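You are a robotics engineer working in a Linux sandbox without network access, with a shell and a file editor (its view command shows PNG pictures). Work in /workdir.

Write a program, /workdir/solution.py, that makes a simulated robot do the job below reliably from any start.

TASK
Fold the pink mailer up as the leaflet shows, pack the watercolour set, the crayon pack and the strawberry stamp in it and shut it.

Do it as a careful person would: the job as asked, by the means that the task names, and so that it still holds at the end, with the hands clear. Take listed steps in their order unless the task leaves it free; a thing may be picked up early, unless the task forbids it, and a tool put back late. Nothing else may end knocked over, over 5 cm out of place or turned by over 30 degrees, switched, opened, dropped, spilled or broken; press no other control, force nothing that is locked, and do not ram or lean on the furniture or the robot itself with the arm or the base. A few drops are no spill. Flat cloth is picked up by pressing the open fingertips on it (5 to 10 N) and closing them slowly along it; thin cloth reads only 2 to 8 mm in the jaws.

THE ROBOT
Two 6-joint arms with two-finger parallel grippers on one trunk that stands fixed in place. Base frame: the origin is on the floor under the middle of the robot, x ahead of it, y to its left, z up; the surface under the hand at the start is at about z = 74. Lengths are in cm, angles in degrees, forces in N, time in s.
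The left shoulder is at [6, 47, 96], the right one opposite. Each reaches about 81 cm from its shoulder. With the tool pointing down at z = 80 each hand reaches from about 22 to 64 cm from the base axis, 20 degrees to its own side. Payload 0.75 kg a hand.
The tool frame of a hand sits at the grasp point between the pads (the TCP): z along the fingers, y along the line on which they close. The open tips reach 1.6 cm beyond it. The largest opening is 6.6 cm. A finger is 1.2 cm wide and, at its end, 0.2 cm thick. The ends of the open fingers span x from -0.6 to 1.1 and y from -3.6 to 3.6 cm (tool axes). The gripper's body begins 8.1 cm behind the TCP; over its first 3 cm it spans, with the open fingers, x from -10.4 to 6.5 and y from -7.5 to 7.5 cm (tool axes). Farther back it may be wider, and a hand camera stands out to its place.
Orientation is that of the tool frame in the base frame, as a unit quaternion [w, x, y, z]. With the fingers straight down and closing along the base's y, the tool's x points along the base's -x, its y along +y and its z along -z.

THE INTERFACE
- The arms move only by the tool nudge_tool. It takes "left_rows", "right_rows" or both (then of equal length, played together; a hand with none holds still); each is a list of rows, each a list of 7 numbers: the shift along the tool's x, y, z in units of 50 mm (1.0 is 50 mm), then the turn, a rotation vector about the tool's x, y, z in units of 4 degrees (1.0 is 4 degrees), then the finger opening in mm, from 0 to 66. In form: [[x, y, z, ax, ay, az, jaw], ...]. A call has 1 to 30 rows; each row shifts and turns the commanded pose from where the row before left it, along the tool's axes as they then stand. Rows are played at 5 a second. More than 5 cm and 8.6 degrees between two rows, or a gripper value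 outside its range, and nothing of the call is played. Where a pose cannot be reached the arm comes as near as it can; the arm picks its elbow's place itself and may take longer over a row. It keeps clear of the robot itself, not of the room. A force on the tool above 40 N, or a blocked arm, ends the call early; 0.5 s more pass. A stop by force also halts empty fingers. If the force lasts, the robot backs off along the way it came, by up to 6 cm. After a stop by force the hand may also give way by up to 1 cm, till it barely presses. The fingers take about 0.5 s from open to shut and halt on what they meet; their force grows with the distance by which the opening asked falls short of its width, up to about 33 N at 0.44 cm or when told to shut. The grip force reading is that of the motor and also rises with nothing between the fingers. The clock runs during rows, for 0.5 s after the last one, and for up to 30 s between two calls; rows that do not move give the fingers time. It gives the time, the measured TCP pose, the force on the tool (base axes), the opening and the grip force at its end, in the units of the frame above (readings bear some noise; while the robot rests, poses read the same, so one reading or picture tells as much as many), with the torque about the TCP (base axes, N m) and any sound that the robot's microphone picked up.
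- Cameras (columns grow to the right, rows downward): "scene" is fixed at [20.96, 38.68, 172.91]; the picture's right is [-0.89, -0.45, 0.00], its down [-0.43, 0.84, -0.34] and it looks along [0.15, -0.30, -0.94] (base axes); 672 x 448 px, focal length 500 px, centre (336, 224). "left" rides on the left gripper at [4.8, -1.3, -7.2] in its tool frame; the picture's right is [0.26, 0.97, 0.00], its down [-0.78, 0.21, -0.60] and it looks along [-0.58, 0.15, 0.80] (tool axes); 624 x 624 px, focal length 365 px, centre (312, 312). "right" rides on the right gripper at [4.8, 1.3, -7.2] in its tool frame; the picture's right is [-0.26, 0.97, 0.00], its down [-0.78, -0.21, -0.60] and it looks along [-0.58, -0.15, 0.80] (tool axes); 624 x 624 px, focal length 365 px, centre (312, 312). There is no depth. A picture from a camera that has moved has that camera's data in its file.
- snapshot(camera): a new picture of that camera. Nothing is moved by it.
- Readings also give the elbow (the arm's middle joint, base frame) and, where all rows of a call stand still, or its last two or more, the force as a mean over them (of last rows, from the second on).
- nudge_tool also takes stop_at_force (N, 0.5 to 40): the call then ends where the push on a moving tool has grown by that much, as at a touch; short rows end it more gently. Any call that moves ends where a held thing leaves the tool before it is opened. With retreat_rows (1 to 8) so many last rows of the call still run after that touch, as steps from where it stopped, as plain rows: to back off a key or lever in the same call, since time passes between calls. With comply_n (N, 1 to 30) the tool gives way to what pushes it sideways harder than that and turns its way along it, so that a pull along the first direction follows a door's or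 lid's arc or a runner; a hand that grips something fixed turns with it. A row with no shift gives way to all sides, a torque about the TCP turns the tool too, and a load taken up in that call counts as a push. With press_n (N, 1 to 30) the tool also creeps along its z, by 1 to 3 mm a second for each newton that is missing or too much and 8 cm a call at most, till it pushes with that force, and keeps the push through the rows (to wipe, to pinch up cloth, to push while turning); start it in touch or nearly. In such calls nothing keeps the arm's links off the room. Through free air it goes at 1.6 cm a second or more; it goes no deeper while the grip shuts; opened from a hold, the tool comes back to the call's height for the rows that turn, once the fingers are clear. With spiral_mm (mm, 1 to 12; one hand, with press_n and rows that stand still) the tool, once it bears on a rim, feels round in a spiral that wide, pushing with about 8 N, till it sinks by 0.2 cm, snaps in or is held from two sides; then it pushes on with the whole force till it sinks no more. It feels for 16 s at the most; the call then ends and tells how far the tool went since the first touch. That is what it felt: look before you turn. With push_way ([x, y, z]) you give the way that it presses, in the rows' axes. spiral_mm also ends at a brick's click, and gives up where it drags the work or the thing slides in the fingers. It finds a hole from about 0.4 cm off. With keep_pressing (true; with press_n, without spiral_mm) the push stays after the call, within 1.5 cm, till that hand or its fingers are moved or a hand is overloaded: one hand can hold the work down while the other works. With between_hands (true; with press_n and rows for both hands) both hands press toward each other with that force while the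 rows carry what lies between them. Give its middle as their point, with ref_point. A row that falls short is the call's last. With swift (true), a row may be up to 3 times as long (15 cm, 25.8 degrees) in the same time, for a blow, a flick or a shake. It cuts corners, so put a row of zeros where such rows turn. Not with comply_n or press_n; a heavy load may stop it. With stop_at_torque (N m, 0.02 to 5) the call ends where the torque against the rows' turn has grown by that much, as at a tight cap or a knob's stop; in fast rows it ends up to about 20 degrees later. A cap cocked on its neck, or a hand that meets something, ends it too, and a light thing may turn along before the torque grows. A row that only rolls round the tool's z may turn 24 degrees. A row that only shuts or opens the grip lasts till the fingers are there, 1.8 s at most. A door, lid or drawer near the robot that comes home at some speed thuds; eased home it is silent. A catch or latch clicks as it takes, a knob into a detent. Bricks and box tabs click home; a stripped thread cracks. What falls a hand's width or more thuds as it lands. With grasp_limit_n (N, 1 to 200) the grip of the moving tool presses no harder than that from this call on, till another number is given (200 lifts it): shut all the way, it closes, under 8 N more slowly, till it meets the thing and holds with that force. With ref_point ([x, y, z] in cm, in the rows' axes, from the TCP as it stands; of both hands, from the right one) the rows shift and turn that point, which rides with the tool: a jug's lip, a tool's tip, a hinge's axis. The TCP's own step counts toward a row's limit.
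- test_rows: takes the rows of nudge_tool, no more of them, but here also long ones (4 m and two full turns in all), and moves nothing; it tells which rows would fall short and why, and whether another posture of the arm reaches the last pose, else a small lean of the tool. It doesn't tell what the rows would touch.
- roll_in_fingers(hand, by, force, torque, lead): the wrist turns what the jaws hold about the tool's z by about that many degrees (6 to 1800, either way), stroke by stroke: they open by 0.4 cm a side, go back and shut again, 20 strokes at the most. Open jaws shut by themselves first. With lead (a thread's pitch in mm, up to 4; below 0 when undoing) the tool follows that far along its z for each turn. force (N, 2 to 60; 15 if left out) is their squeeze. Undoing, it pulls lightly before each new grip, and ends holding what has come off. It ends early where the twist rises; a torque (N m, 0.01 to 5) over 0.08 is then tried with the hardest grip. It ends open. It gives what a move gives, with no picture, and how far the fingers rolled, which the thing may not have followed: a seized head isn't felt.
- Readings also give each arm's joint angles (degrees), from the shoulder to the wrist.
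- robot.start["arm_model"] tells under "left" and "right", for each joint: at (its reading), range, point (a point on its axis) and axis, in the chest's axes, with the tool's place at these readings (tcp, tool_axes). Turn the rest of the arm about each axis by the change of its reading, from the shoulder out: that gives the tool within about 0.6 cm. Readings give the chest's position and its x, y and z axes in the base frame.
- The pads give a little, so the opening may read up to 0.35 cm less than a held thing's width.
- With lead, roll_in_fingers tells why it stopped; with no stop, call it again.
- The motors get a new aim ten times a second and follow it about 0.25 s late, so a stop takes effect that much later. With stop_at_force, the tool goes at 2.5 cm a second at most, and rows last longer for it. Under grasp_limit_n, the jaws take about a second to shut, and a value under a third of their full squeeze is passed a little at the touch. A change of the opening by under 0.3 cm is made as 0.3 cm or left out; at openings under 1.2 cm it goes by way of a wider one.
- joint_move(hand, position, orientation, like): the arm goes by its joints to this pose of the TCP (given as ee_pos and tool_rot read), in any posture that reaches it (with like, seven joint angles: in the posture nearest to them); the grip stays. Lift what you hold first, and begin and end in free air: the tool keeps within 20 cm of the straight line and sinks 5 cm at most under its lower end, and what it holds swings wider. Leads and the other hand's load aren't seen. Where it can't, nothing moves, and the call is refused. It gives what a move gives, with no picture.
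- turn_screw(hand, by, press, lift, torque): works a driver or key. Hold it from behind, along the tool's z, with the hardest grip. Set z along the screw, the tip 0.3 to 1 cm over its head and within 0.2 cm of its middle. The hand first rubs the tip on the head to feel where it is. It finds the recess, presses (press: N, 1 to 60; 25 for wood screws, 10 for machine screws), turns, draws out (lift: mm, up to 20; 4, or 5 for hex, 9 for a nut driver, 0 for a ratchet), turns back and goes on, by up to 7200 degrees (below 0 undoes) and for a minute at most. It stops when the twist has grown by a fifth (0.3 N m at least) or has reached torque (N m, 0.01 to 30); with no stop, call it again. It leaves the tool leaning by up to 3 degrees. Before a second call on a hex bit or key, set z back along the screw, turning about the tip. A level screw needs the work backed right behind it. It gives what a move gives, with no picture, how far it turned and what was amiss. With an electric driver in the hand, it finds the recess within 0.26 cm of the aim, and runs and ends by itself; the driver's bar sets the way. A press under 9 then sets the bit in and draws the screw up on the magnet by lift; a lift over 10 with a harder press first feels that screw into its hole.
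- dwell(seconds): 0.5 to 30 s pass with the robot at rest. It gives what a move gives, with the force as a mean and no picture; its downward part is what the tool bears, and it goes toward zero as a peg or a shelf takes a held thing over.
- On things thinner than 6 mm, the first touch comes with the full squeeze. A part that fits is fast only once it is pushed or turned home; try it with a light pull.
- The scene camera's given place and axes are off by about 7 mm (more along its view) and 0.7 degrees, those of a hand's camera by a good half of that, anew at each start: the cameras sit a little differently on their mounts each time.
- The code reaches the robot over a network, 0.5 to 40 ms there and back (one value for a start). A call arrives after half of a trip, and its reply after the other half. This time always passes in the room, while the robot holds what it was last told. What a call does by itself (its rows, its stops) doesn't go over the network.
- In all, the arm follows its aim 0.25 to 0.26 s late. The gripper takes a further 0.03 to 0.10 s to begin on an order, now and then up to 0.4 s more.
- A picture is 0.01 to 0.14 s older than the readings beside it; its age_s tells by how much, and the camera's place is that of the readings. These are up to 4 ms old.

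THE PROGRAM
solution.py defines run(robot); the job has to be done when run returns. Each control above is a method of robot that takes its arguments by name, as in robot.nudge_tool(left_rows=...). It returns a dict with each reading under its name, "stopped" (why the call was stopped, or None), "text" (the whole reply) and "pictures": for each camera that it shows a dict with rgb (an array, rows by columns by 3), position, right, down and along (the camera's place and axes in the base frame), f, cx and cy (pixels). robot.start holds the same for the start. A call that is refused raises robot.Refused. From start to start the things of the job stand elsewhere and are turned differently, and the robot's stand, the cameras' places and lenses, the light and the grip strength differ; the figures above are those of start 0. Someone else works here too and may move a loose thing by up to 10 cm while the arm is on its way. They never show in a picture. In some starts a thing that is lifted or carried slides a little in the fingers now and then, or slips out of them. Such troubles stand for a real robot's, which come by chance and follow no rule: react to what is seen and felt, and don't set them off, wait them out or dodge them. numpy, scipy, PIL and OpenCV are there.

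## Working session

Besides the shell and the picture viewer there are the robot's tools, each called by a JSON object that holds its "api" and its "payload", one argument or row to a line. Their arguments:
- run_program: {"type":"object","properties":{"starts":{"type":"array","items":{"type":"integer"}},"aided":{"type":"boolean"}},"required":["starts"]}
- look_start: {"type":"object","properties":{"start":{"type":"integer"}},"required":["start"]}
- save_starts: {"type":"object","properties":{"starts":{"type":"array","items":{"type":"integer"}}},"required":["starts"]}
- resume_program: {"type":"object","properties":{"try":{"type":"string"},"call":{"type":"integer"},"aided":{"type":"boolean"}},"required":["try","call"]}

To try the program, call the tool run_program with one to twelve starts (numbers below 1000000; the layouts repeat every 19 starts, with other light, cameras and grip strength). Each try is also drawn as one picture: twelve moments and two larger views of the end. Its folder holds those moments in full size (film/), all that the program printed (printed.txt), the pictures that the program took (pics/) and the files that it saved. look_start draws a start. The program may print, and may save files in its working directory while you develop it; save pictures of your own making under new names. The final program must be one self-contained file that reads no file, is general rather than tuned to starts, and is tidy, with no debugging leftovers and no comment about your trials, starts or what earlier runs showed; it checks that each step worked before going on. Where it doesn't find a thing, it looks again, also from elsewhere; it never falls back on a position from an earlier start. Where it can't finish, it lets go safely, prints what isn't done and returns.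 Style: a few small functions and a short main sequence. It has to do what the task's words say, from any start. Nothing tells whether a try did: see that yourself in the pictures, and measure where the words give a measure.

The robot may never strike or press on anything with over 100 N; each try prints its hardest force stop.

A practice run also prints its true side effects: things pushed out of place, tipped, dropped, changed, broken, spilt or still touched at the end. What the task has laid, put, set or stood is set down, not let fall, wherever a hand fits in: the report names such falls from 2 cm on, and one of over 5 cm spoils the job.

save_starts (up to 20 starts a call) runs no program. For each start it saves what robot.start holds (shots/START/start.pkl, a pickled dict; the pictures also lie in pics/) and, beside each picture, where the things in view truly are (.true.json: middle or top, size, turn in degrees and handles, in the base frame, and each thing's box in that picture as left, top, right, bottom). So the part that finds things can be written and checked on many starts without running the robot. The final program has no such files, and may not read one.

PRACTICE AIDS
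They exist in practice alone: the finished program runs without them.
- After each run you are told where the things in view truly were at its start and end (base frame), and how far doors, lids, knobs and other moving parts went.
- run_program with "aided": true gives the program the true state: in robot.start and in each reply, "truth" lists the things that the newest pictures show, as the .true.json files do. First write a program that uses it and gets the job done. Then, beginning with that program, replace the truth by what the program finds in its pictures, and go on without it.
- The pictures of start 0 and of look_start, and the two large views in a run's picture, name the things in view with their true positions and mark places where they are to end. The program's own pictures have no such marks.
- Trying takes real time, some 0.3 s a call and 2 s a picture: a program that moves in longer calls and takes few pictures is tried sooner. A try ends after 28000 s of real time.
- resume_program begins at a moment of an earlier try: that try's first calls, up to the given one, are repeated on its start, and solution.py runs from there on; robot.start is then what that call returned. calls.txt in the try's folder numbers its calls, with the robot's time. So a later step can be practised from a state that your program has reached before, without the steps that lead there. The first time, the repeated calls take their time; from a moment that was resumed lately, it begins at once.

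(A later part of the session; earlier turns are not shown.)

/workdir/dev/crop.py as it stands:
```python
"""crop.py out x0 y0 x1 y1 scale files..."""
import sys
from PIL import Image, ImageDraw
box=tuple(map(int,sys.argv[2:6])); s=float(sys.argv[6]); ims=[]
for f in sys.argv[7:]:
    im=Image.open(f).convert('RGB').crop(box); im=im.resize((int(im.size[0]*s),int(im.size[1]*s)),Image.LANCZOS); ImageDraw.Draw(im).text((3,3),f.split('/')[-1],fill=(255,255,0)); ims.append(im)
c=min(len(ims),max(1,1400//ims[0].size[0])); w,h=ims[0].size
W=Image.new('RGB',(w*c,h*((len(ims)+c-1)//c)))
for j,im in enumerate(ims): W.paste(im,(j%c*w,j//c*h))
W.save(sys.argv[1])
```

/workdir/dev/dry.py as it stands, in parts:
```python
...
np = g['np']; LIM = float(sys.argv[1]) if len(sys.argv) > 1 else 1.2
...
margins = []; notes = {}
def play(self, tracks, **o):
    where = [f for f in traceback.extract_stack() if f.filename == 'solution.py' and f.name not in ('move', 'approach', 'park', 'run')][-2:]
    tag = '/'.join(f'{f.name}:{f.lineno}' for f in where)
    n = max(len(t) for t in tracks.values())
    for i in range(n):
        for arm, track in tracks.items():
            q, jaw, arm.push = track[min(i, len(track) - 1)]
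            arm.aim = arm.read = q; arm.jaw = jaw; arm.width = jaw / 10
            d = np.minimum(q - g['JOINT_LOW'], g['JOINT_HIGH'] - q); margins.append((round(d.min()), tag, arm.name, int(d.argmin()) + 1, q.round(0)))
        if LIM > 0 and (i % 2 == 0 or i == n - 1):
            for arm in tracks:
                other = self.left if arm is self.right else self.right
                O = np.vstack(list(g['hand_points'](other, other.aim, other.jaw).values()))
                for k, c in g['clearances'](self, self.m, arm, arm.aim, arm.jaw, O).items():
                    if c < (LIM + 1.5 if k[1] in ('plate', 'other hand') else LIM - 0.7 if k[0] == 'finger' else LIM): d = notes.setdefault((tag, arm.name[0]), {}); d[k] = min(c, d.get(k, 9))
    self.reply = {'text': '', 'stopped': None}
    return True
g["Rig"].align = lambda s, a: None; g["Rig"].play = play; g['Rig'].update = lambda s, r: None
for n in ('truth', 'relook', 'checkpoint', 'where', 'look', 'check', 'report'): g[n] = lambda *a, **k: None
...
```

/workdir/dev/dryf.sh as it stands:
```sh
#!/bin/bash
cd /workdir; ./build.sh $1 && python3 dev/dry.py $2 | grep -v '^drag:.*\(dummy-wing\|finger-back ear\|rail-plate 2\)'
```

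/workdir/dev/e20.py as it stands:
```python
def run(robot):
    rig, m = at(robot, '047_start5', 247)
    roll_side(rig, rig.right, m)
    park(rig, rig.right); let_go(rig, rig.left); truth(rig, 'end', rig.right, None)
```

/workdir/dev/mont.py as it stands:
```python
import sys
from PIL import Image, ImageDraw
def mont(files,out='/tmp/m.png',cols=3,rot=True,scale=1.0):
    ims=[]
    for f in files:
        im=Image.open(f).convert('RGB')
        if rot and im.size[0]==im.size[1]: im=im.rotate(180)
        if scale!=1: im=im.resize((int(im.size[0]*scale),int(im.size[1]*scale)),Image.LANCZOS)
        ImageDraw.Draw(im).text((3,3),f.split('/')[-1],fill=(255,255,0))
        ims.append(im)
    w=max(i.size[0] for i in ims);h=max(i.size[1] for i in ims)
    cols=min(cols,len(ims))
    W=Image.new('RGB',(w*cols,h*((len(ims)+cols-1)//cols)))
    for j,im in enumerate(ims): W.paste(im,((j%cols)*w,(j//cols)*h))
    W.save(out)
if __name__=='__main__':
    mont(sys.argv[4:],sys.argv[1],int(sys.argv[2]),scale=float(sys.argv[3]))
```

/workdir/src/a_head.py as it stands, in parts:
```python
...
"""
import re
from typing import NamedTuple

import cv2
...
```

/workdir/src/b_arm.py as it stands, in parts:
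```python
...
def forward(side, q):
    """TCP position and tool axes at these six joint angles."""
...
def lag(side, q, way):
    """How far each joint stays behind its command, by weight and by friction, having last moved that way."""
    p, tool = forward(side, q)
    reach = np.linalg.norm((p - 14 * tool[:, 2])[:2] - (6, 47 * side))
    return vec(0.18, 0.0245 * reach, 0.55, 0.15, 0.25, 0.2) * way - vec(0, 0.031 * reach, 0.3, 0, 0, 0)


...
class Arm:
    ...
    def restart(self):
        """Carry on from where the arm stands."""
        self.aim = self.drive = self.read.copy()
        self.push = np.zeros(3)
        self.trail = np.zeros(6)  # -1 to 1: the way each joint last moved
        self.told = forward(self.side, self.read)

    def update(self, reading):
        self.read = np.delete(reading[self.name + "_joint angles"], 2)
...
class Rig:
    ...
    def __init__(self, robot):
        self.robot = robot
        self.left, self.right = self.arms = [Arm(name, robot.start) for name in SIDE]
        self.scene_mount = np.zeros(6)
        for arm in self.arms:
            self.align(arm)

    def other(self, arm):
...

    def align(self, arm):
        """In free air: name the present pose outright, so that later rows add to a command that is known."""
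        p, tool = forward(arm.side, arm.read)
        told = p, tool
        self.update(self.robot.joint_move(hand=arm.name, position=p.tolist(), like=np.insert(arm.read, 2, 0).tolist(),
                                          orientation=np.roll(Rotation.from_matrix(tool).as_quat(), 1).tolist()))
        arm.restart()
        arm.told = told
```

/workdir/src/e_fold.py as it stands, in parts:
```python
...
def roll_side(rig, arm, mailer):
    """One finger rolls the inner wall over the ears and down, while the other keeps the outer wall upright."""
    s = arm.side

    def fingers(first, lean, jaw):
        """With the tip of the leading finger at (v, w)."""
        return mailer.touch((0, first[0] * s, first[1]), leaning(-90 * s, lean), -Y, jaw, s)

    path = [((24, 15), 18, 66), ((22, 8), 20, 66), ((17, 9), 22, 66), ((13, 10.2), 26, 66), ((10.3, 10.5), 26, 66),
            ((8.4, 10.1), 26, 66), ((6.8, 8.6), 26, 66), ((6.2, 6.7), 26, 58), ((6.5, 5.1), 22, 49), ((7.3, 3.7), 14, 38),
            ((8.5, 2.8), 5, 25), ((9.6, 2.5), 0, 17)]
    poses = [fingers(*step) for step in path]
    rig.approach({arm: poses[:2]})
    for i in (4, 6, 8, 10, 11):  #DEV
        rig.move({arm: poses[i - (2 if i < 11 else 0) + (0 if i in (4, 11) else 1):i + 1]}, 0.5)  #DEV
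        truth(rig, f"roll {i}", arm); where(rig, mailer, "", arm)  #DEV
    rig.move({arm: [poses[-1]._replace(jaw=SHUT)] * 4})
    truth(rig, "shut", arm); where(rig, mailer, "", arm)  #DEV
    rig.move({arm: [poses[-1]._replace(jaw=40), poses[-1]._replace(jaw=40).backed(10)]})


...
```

```bash
cd /workdir; python3 - <<'EOF'
s=open('src/b_arm.py').read()
s=s.replace('''        self.told = forward(self.side, self.read)

    def update''','''        self.told = forward(self.side, self.read + lag(self.side, self.read, 0))

    def update''')
s=s.replace('''            for arm in self.arms:
                arm.restart()
            if carrying''','''            self.align()
            if carrying''')
s=s.replace('''        for arm in self.arms:
            self.align(arm)
''','''        self.align()
''')
i=s.index('    def align(self')
s=s[:i]+'''    def align(self):
        """Name the hands' present poses outright, so that later rows add to a command that is known."""
        for arm in self.arms:
            arm.restart()
        for arm in self.arms:
            p, tool = arm.told
            with suppress(self.robot.Refused):
                self.update(self.robot.joint_move(
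                    hand=arm.name, position=p.tolist(), like=np.insert(arm.read, 2, 0).tolist(),
                    orientation=np.roll(Rotation.from_matrix(tool).as_quat(), 1).tolist()))
                print("  aligned", arm.name, (forward(arm.side, arm.read)[0] - forward(arm.side, arm.aim)[0]).round(1), self.reply["time_s"], self.reply["stopped"])  #DEV
'''
open('src/b_arm.py','w').write(s)
s=open('src/a_head.py').read()
s=s.replace("import re\n","import re\nfrom contextlib import suppress\n")
open('src/a_head.py','w').write(s)
s=open('src/e_fold.py').read()
s=s.replace("((8.5, 2.8), 5, 25), ((9.6, 2.5), 0, 17)]","((8.5, 2.5), 5, 25), ((9.6, 1.9), 0, 17)]")
open('src/e_fold.py','w').write(s)
EOF
sed -i 's/g\["Rig"\].align = lambda s, a: None/g["Rig"].align = lambda s: None/; s/def play(self, tracks, \*\*o)/def play(self, tracks, carrying=False, **o)/' dev/dry.py; dev/dryf.sh dev/e20.py | head -1
```

```text
dry ok; least margin (4, 'let_go:732', 'left', 6, array([  12.,   37.,  129.,   93.,   71., -167.]))
```

{"api": "resume_program", "payload": {
  "try": "047_start5",
  "call": 247,
  "aided": true
}}

```text
start 5: the program ran to its end; ended at 739 s after 23 calls; force stops 0; side effects: none; picture: runs/049_start5/film.png
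truly, at the start (base frame, cm): pink mailer middle [31.0, 2.2, 74.1], turned -102.0 degrees; watercolour set middle [52.5, -29.1, 75.7], turned -86.0 degrees; pink mailer inside top [31.4, 2.2, 74.3], turned -102.0 degrees; crayon pack middle [43.7, -30.0, 75.7], turned -81.0 degrees; strawberry stamp middle [61.2, -28.2, 75.8], turned -79.0 degrees; pink mailer back wall middle [40.9, 0.1, 74.1], turned to -0.0 degrees (shut 90.0, open 0.0); pink mailer left outer wall middle [34.1, 16.2, 74.1], turned to 0.0 degrees (shut 90.0, open 0.0); pink mailer left back ear middle [43.6, 13.3, 74.1], turned to 0.0 degrees (shut 90.0, open 0.0); pink mailer front wall middle [21.2, 4.4, 74.1], turned to 0.0 degrees (shut 90.0, open 0.0); pink mailer left wall top middle [34.8, 19.8, 74.1], turned to 0.0 degrees (shut 90.0, open 0.0); pink mailer lid middle [50.5, -2.0, 74.1], turned to 0.0 degrees (shut 90.0, open 0.0); pink mailer right outer wall middle [28.0, -11.7, 74.1], turned to 0.0 degrees (shut 90.0, open 0.0); pink mailer right back ear middle [37.9, -13.1, 74.1], turned to 0.0 degrees (shut 90.0, open 0.0); pink mailer left front ear middle [24.2, 17.5, 74.1], turned to -0.0 degrees (shut 90.0, open 0.0); pink mailer left lid wing middle [53.2, 10.0, 74.1], turned to 0.0 degrees (shut 90.0, open 0.0); pink mailer left inner wall middle [35.6, 23.4, 74.1], turned to 0.0 degrees (shut 90.0, open 0.0)
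truly, at the end (base frame, cm): pink mailer middle [34.0, 12.2, 74.1], turned -92.0 degrees; watercolour set middle [52.5, -29.1, 75.7], turned -86.0 degrees; pink mailer inside top [34.4, 12.1, 74.3], turned -92.0 degrees; crayon pack middle [43.7, -30.0, 75.7], turned -81.0 degrees; strawberry stamp middle [61.2, -28.2, 75.8], turned -79.0 degrees; pink mailer left lid wing middle [42.3, 23.9, 87.5], turned to 22.3 degrees (shut 90.0, open 0.0); pink mailer tuck flap middle [44.2, 11.8, 96.7], turned to -0.7 degrees (shut 90.0, open 0.0); prize board middle [52.5, -29.1, 74.4], turned -84.0 degrees; pink mailer left back ear middle [38.9, 23.5, 77.9], turned to 70.8 degrees (shut 90.0, open 0.0); pink mailer left inner wall middle [34.7, 33.8, 74.3], turned to 0.1 degrees (shut 90.0, open 0.0); pink mailer lid middle [42.8, 11.9, 87.3], turned to 3.2 degrees (shut 90.0, open 0.0); pink mailer left wall top middle [34.6, 30.1, 74.2], turned to 0.5 degrees (shut 90.0, open 0.0); pink mailer left outer wall middle [34.5, 26.4, 74.2], turned to 0.6 degrees (shut 90.0, open 0.0); pink mailer left front ear middle [30.5, 23.4, 77.6], turned to 77.8 degrees (shut 90.0, open 0.0); pink mailer back wall middle [41.3, 11.9, 77.5], turned to 78.9 degrees (shut 90.0, open 0.0); pink mailer front wall middle [27.2, 12.4, 77.5], turned to 86.9 degrees (shut 90.0, open 0.0)
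truly, parts that move: pink mailer back wall turns from 90 (shut) to 0 (open) degrees: -0 at the start, -0 to 86.4 on the way, 78.9 at the end; pink mailer left outer wall turns from 90 (shut) to 0 (open) degrees: 0 at the start, 0 to 0.8 on the way, 0.6 at the end; pink mailer left back ear turns from 90 (shut) to 0 (open) degrees: 0 at the start, 0 to 80.7 on the way, 70.8 at the end; pink mailer front wall turns from 90 (shut) to 0 (open) degrees: 0 at the start, 0 to 88.5 on the way, 86.9 at the end; pink mailer left wall top turns from 90 (shut) to 0 (open) degrees: 0 at the start, 0 to 0.6 on the way, 0.5 at the end; pink mailer lid turns from 90 (shut) to 0 (open) degrees: 0 at the start, 0 to 3.6 on the way, 3.2 at the end; pink mailer right outer wall turns from 90 (shut) to 0 (open) degrees: 0 at the start, 0 to 90.4 on the way, 52.3 at the end; pink mailer right back ear turns from 90 (shut) to 0 (open) degrees: 0 at the start, 0 to 90.4 on the way, 84.3 at the end
[roll 4] #251 x=34.0 y=12.3 yaw=-2 front=87 back=83 lid=3 Lfe=86 Lbe=80 Lw=22 Rfe=89 Rbe=89 Ro=88 Ri=18
  () r miss [-0.1  0.1  0. ] 0deg F [-10. -13.   1.] w 6.6
[roll 6] #253 x=34.1 y=12.3 yaw=-2 front=87 back=83 lid=3 Lfe=86 Lbe=80 Lw=22 Rfe=90 Rbe=90 Ro=90 Rt=31 Ri=38
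  () r miss [ 0.2 -0.1  0.1] 0deg F [ -7. -14.   5.] w 6.57
[roll 8] #255 x=34.1 y=12.3 yaw=-2 front=88 back=83 lid=3 Lfe=86 Lbe=80 Lw=22 Rfe=90 Rbe=90 Ro=90 Rt=65 Ri=48
  () r miss [0.1 0.2 0.4] 1deg F [ -8. -15.   4.] w 4.92
STOP stopped in row 6 (right hand): the held thing left the tool; the commanded pose is now the
  aligned left [ 0.1 -0.   0. ] 712.8 None
  aligned right [ 0.  -0.1 -0. ] 713.5 None
[roll 10] #260 x=34.1 y=12.3 yaw=-2 front=88 back=85 lid=3 Lfe=83 Lbe=77 Lw=22 Rfe=90 Rbe=89 Ro=89 Rt=65 Ri=99
  () r miss [-0.1 -0.1  0.4] 0deg F [14. 23. -4.] w 2.34
[roll 11] #262 x=34.1 y=12.3 yaw=-2 front=88 back=85 lid=3 Lfe=81 Lbe=75 Lw=22 Rfe=90 Rbe=90 Ro=90 Rt=66 Ri=110
  () r miss [-0.2  0.   0.4] 1deg F [-11. -19.   3.] w 1.72
[shut] #264 x=34.1 y=12.2 yaw=-2 front=88 back=85 lid=4 Lfe=80 Lbe=73 Lw=22 Rfe=90 Rbe=90 Ro=90 Rt=67 Ri=113
  () r miss [-0.2 -0.   0.2] 1deg F [ -9. -15.   2.] w 0.82
[end] #270 x=34.0 y=12.2 yaw=-2 front=87 back=79 lid=3 Lfe=78 Lbe=71 Lw=22
```

```bash
cd /workdir; python3 dev/crop.py /tmp/c.png 250 200 480 420 3 $(ls runs/048_start5/pics/*scene.png | tail -1) $(ls runs/049_start5/pics/*scene.png | tail -1); python3 dev/mont.py /tmp/m.png 2 0.9 $(ls runs/048_start5/pics/*right.png | tail -2 | head -1)  $(ls runs/049_start5/pics/*right.png | tail -2 | head -1); grep -i -c "click" runs/048_start5/*.txt
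```

```text
runs/048_start5/calls.txt:0
runs/048_start5/printed.txt:0
```

View /tmp/c.png

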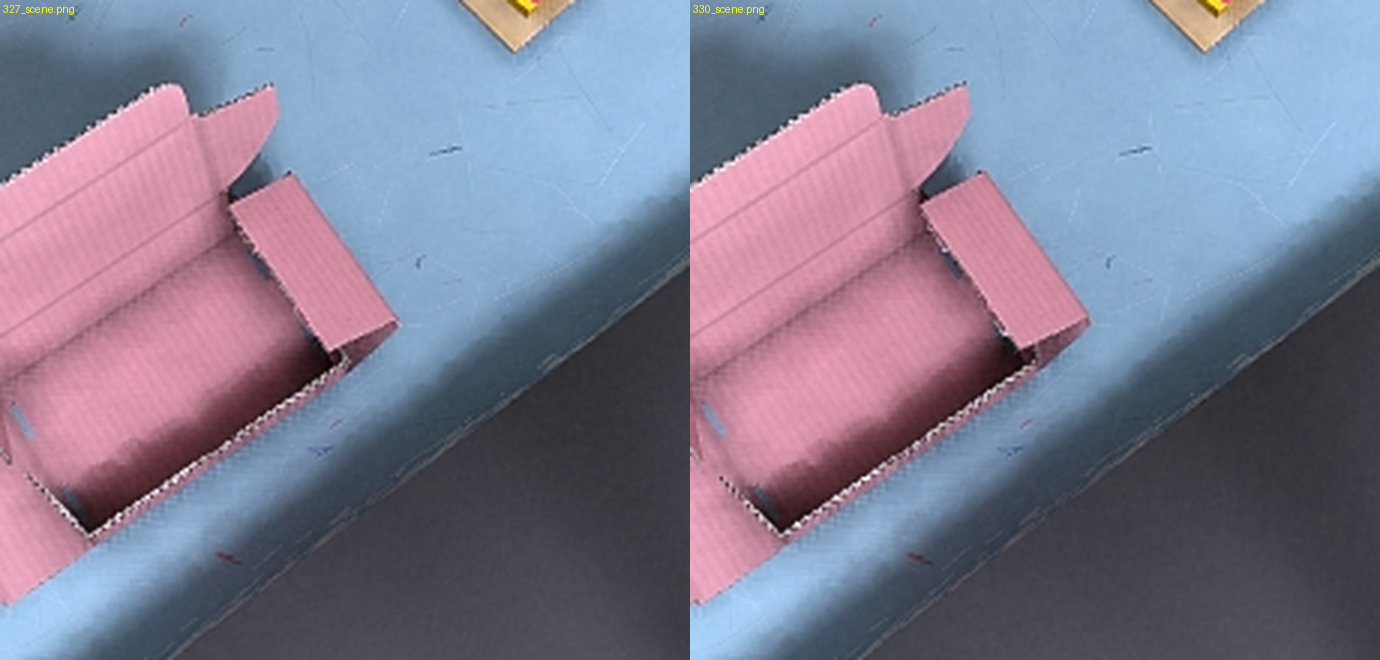

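View /tmp/m.png

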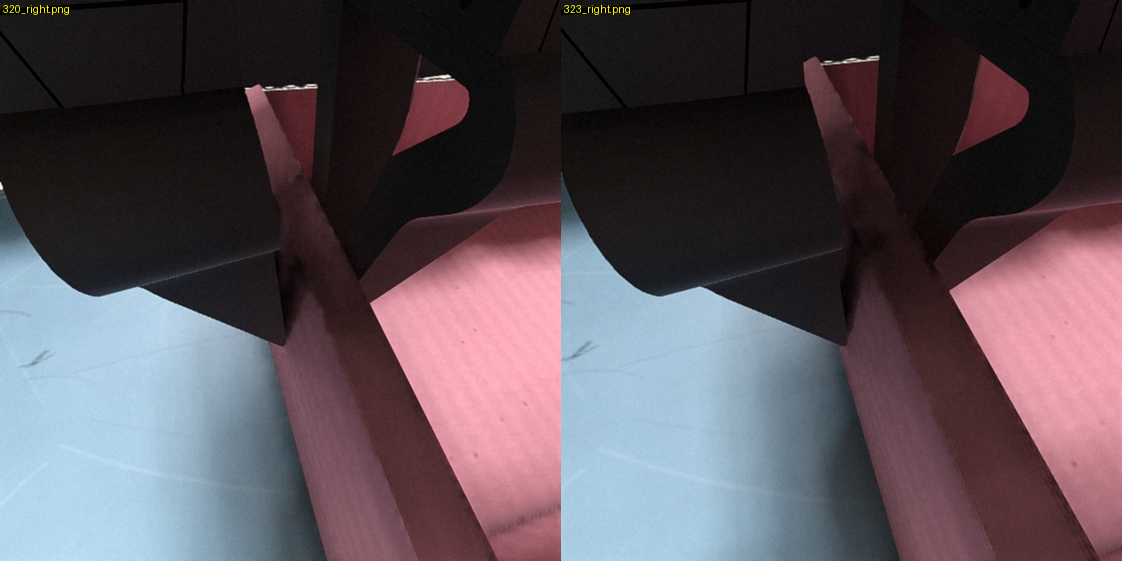

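```bash
cd /workdir; ls; ls src dev; wc -l src/*; cat build.sh
```

```text
__pycache__
build.sh
dev
last.sh
pics
runs
shots
solution.py
src
start0
dev:
all.py
clear.py
crop.py
devlib.py
dry.py
dryf.sh
e1.py
e10.py
e11.py
e12.py
e13.py
e14.py
e15.py
e16.py
e17.py
e18.py
e19.py
e2.py
e20.py
e3.py
e4.py
e5.py
e6.py
e7.py
e8.py
e9.py
fit0.py
fit1.py
fit2.py
fitA.py
fitB.py
geo1.py
kin.py
lib0.py
maps.py
mont.py
ortho.py
search.py
st.py
t1.py

src:
a_head.py
b_arm.py
c_vision.py
d_setup.py
e_fold.py
   73 src/a_head.py
  217 src/b_arm.py
  300 src/c_vision.py
   53 src/d_setup.py
  238 src/e_fold.py
  881 total
#!/bin/bash
# usage: build.sh exp.py  (dev build)   |  build.sh final
cd /workdir
if [ "$1" = final ]; then cat src/*.py | grep -v '#DEV$' > solution.py; else cat src/*.py dev/devlib.py $1 > solution.py; fi
cat src/*.py dev/devlib.py > dev/all.py
python3 -m py_compile solution.py
```

```bash
cd /workdir; cat src/a_head.py src/b_arm.py
```

```text
"""Fold the pink mailer, pack the three things from the board in it and shut it.

Lengths are in cm and angles in degrees. The mailer's frame has its origin on the table under the middle of the
bottom panel, u (first axis) toward the lid, v to the left and w up.
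"""
import re
from contextlib import suppress
from typing import NamedTuple

import cv2
import numpy as np
from scipy.ndimage import map_coordinates
from scipy.optimize import least_squares
from scipy.spatial.transform import Rotation

X, Y, Z = np.eye(3)
SIDE = {"left": 1, "right": -1}
TABLE = 74.0


class Trouble(Exception):
    """A step did not work."""


def vec(*values):
    return np.array(values, float)


def unit(v):
    return np.asarray(v, float) / np.linalg.norm(v)


def sin(angle):
    return np.sin(np.radians(angle))


def cos(angle):
    return np.cos(np.radians(angle))


def wrap(angle, period=360.0):
    return (angle + period / 2) % period - period / 2


def rot(axis, angle):
    """Rotation matrix about a unit axis."""
    x, y, z = axis
    k = np.array([[0, -z, y], [z, 0, -x], [-y, x, 0]])
    return np.eye(3) + sin(angle) * k + (1 - cos(angle)) * k @ k


def from_rotvec(v):
    return Rotation.from_rotvec(v, degrees=True).as_matrix()


def to_rotvec(matrix):
    return Rotation.from_matrix(matrix).as_rotvec(degrees=True)


def axes(z, y):
    """Tool axes with the fingers along z, closing as nearly along y as possible."""
    z = unit(z)
    y = unit(y - z * np.dot(y, z))
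    return np.column_stack([np.cross(y, z), y, z])


def leaning(heading, lean):
    """The direction of fingers that lean this far from straight down, the tips leading toward `heading`."""
    return vec(cos(heading) * sin(lean), sin(heading) * sin(lean), -cos(lean))


def level(heading):
    return vec(cos(heading), sin(heading), 0)

# ---------------------------------------------------------------- arms

UPPER_ARM, ELBOW_BEND, FOREARM, WRIST_TO_TCP = 30.59, 11.23, 30.0, 19.98
WRIST_AXES = np.array([[0, 0, 1], [0, 1, 0], [-1, 0, 0.0]])
JOINT_LOW, JOINT_HIGH = vec(-60, -60, 20, -150, 8, -171), vec(120, 67, 160, 150, 122, 171)
STIFFNESS = vec(135, 135, 165, 40, 70, 40)  # of the joints, N m per radian
OPEN, SHUT = 66.0, 0.0


def forward(side, q):
    """TCP position and tool axes at these six joint angles."""
    turn = rot(Z, -side * q[0])
    p = vec(6, 47 * side, 96) + turn @ rot(Y, q[1] + ELBOW_BEND) @ Z * UPPER_ARM
    turn = turn @ rot(Y, q[1] + q[2] - 90)
    p = p + turn[:, 0] * FOREARM
    turn = turn @ rot(X, -side * q[3]) @ rot(Y, q[4]) @ rot(X, -side * q[5])
    return p + turn[:, 0] * WRIST_TO_TCP, turn @ WRIST_AXES


def inverse(side, p, tool):
    """Joint angles for a TCP pose, or None where it is out of reach."""
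    w = p - tool[:, 2] * WRIST_TO_TCP - vec(6, 47 * side, 96)
    d = np.linalg.norm(w)
    if not 10 < d < UPPER_ARM + FOREARM - 0.01:
        return None
    heading = np.degrees(np.arctan2(w[1], w[0]))
    shoulder = np.degrees(np.arctan2(np.hypot(w[0], w[1]), w[2])
                          - np.arccos((d * d + UPPER_ARM ** 2 - FOREARM ** 2) / (2 * d * UPPER_ARM)))
    elbow = 180 - np.degrees(np.arccos((UPPER_ARM ** 2 + FOREARM ** 2 - d * d) / (2 * UPPER_ARM * FOREARM)))
    m = (rot(Z, heading) @ rot(Y, shoulder + elbow - 90)).T @ tool @ WRIST_AXES.T
    roll, pitch, spin = np.degrees([np.arctan2(m[1, 0], -m[2, 0]), np.arccos(np.clip(m[0, 0], -1, 1)),
                                    np.arctan2(m[0, 1], m[0, 2])])
    return vec(-side * heading, shoulder - ELBOW_BEND, elbow + ELBOW_BEND, -side * roll, pitch, -side * spin)


def lag(side, q, way):
    """How far each joint stays behind its command, by weight and by friction, having last moved that way."""
    p, tool = forward(side, q)
    reach = np.linalg.norm((p - 14 * tool[:, 2])[:2] - (6, 47 * side))
    return vec(0.18, 0.0245 * reach, 0.55, 0.15, 0.25, 0.2) * way - vec(0, 0.031 * reach, 0.3, 0, 0, 0)


def wind_up(side, q, push):
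    """How far each joint's command has to lead for the fingertips to push with this force."""
    poses = [forward(side, q + step) for step in np.vstack([np.zeros(6), np.eye(6)])]
    tips = np.array([p + 1.6 * tool[:, 2] for p, tool in poses])
    return np.degrees(np.degrees((tips[1:] - tips[0]) / 100) @ push / STIFFNESS)


class Pose(NamedTuple):
    """A TCP position, tool axes, an opening in mm, and the force that the hand is to exert there."""
    p: np.ndarray
    tool: np.ndarray
    jaw: float
    push: np.ndarray = np.zeros(3)

    def shifted(self, way):
        return self._replace(p=self.p + way, push=np.zeros(3))

    def backed(self, distance):
        return self.shifted(-distance * self.tool[:, 2])

    def toward(self, other, share):
        p, jaw, push = (self[i] + (other[i] - self[i]) * share for i in (0, 2, 3))
        return Pose(p, self.tool @ from_rotvec(to_rotvec(self.tool.T @ other.tool) * share), jaw, push)

    def rows_to(self, other, step):
        return 1 + int(max(np.linalg.norm(other.p - self.p) / step, abs(other.jaw - self.jaw) / 16,
                           np.linalg.norm(to_rotvec(self.tool.T @ other.tool)) / 4,
                           np.linalg.norm((other.push - self.push) * (1, 1, 0.3))))


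class Arm:
    """One arm: its calibration, where it is meant to be and what it was last told."""

    def __init__(self, name, reading):
        self.name, self.side = name, SIDE[name]
        self.offset = np.zeros(6)  # true joint angles minus read ones
        self.mount = np.zeros(6)  # shift and turn of the camera on its mount
        self.sag = np.zeros(3)  # commanded place minus the one reached, apart from friction
        self.jaw = OPEN
        self.update(reading)
        self.restart()

    def restart(self):
        """Carry on from where the arm stands."""
        self.aim = self.drive = self.read.copy()
        self.push = np.zeros(3)
        self.trail = np.zeros(6)  # -1 to 1: the way each joint last moved
        self.told = forward(self.side, self.read + lag(self.side, self.read, 0))

    def update(self, reading):
        self.read = np.delete(reading[self.name + "_joint angles"], 2)
        self.width = reading[self.name + "_grip_width"]
        self.force = np.array(reading[self.name + "_force"])

    def pose(self):
        """Where the TCP truly is."""
        return forward(self.side, self.read + self.offset)

    def goal(self):
        """Where the TCP is meant to be."""
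        return Pose(*forward(self.side, self.aim + self.offset), self.jaw, self.push)

    def learn(self):
        self.sag = np.clip(self.sag + self.goal()[0] - self.pose()[0], -1, 1)

    def joints(self, p, tool):
        """The joint readings at which the TCP truly has this pose, or None."""
        q = inverse(self.side, p, tool)
        if q is None:
            return None
        q = q - self.offset
        return q if np.all((q > JOINT_LOW) & (q < JOINT_HIGH)) else None

    def row(self, q, jaw, push):
        """The row that takes the arm on to the joint readings q, with its friction made up for."""
        p, tool = forward(self.side, q)
        drive = inverse(self.side, p + self.sag, tool)
        drive = q if drive is None or np.abs(drive - q).max() > 20 else drive
        drive = drive + wind_up(self.side, q, push) if push.any() else drive
        self.trail = np.clip(self.trail + (drive - self.drive) / 0.25, -1, 1)
        self.aim, self.drive, self.jaw, self.push = q, drive, jaw, push
        p, tool = forward(self.side, drive + lag(self.side, drive, self.trail))
        p0, tool0 = self.told
        shift, swing = p - p0, to_rotvec(tool0.T @ tool)
        share = 1 / max(1, np.linalg.norm(shift) / 4.9, np.linalg.norm(swing) / 8.4)
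        self.told = p0 + shift * share, tool0 @ from_rotvec(swing * share)
        return [float(x) for x in (*tool0.T @ shift * share / 5, *swing * share / 4, jaw)]

    def reach(self, p, tool):
        q = self.joints(p, tool)
        if q is None:
            raise Trouble(f"the {self.name} hand can't reach {np.round(p, 1)}")
        return q

    def sweep(self, q, jaw):
        """Joint readings and openings, row by row, on the way to q by the joints."""
        poses = [forward(self.side, self.aim + (q - self.aim) * t) for t in np.linspace(0, 1, 13)]
        n = 12 * max(max(np.linalg.norm(b[0] - a[0]) / 2.8, np.linalg.norm(to_rotvec(a[1].T @ b[1])) / 6.0)
                     for a, b in zip(poses, poses[1:]))
        return [(self.aim + (q - self.aim) * t, jaw, np.zeros(3)) for t in np.linspace(0, 1, int(n) + 2)[1:]]


class Rig:
    """The robot with both arms and the scene camera's calibration."""

    def __init__(self, robot):
        self.robot = robot
        self.left, self.right = self.arms = [Arm(name, robot.start) for name in SIDE]
        self.scene_mount = np.zeros(6)
        self.align()

    def other(self, arm):
        return self.right if arm is self.left else self.left

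    def play(self, tracks, carrying=False, **options):
        """Play {arm: track} together. Card that gives way in the jaws ends a call too; then the rest is played anew."""
        n, done = max(len(track) for track in tracks.values()), 0
        tracks = {arm: track + track[-1:] * (n - len(track)) for arm, track in tracks.items()}
        while done < n:
            rows = {f"{arm.name}_rows": [arm.row(*step) for step in track[done:done + 30]] for arm, track in tracks.items()}
            self.update(self.robot.nudge_tool(**rows, **options))
            stop = self.reply["stopped"] or ("out of reach" in self.reply["text"] and "a hand fell short")
            if not stop:
                done += 30
                continue
            print("STOP", stop[:90])  #DEV
            tracks = {arm: tracks.get(arm) or [(arm.aim, arm.jaw, arm.push)] * n for arm in self.arms}
            self.align()
            if carrying or "held thing" not in stop:
                raise Trouble(stop)
            done += max(int(re.search(r"row (\d+)", stop)[1]) - 1, 1)

    def update(self, reply):
        self.reply = reply
        for arm in self.arms:
            arm.update(reply)

    def move(self, paths, step=1.0, **options):
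        """Take each arm of {arm: poses} along straight lines through its poses, all in step."""
        tracks, last = {arm: [] for arm in paths}, {arm: arm.goal() for arm in paths}
        for stage in zip(*paths.values()):
            n = max(last[arm].rows_to(pose, step) for arm, pose in zip(paths, stage))
            for arm, pose in zip(paths, stage):
                between = [last[arm].toward(pose, share) for share in np.arange(1, n + 1) / n]
                tracks[arm] += [(arm.reach(p, tool), jaw, push) for p, tool, jaw, push in between]
                last[arm] = pose
        for arm, track in tracks.items():
            if np.abs(np.diff([arm.aim] + [row[0] for row in track], axis=0)).max() > 40:
                raise Trouble(f"the {arm.name} wrist would have to flip")
        self.play(tracks, **options)

    def approach(self, paths, step=1.5):
        """Go by the joints to the first pose and on through the others, in free air; learn where the hands rest."""
        for arm in paths:
            arm.sag = np.zeros(3)
        self.play({arm: arm.sweep(arm.reach(*poses[0][:2]), poses[0].jaw) for arm, poses in paths.items()})
        self.move({arm: poses[1:] for arm, poses in paths.items()}, step)
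        for arm in paths:
            arm.learn()

    def wait(self, seconds):
        self.update(self.robot.dwell(seconds=seconds))

    def align(self):
        """Name the hands' present poses outright, so that later rows add to a command that is known."""
        for arm in self.arms:
            arm.restart()
        for arm in self.arms:
            p, tool = arm.told
            with suppress(self.robot.Refused):
                self.update(self.robot.joint_move(
                    hand=arm.name, position=p.tolist(), like=np.insert(arm.read, 2, 0).tolist(),
                    orientation=np.roll(Rotation.from_matrix(tool).as_quat(), 1).tolist()))
                print("  aligned", arm.name, (forward(arm.side, arm.read)[0] - forward(arm.side, arm.aim)[0]).round(1), self.reply["time_s"], self.reply["stopped"])  #DEV
```

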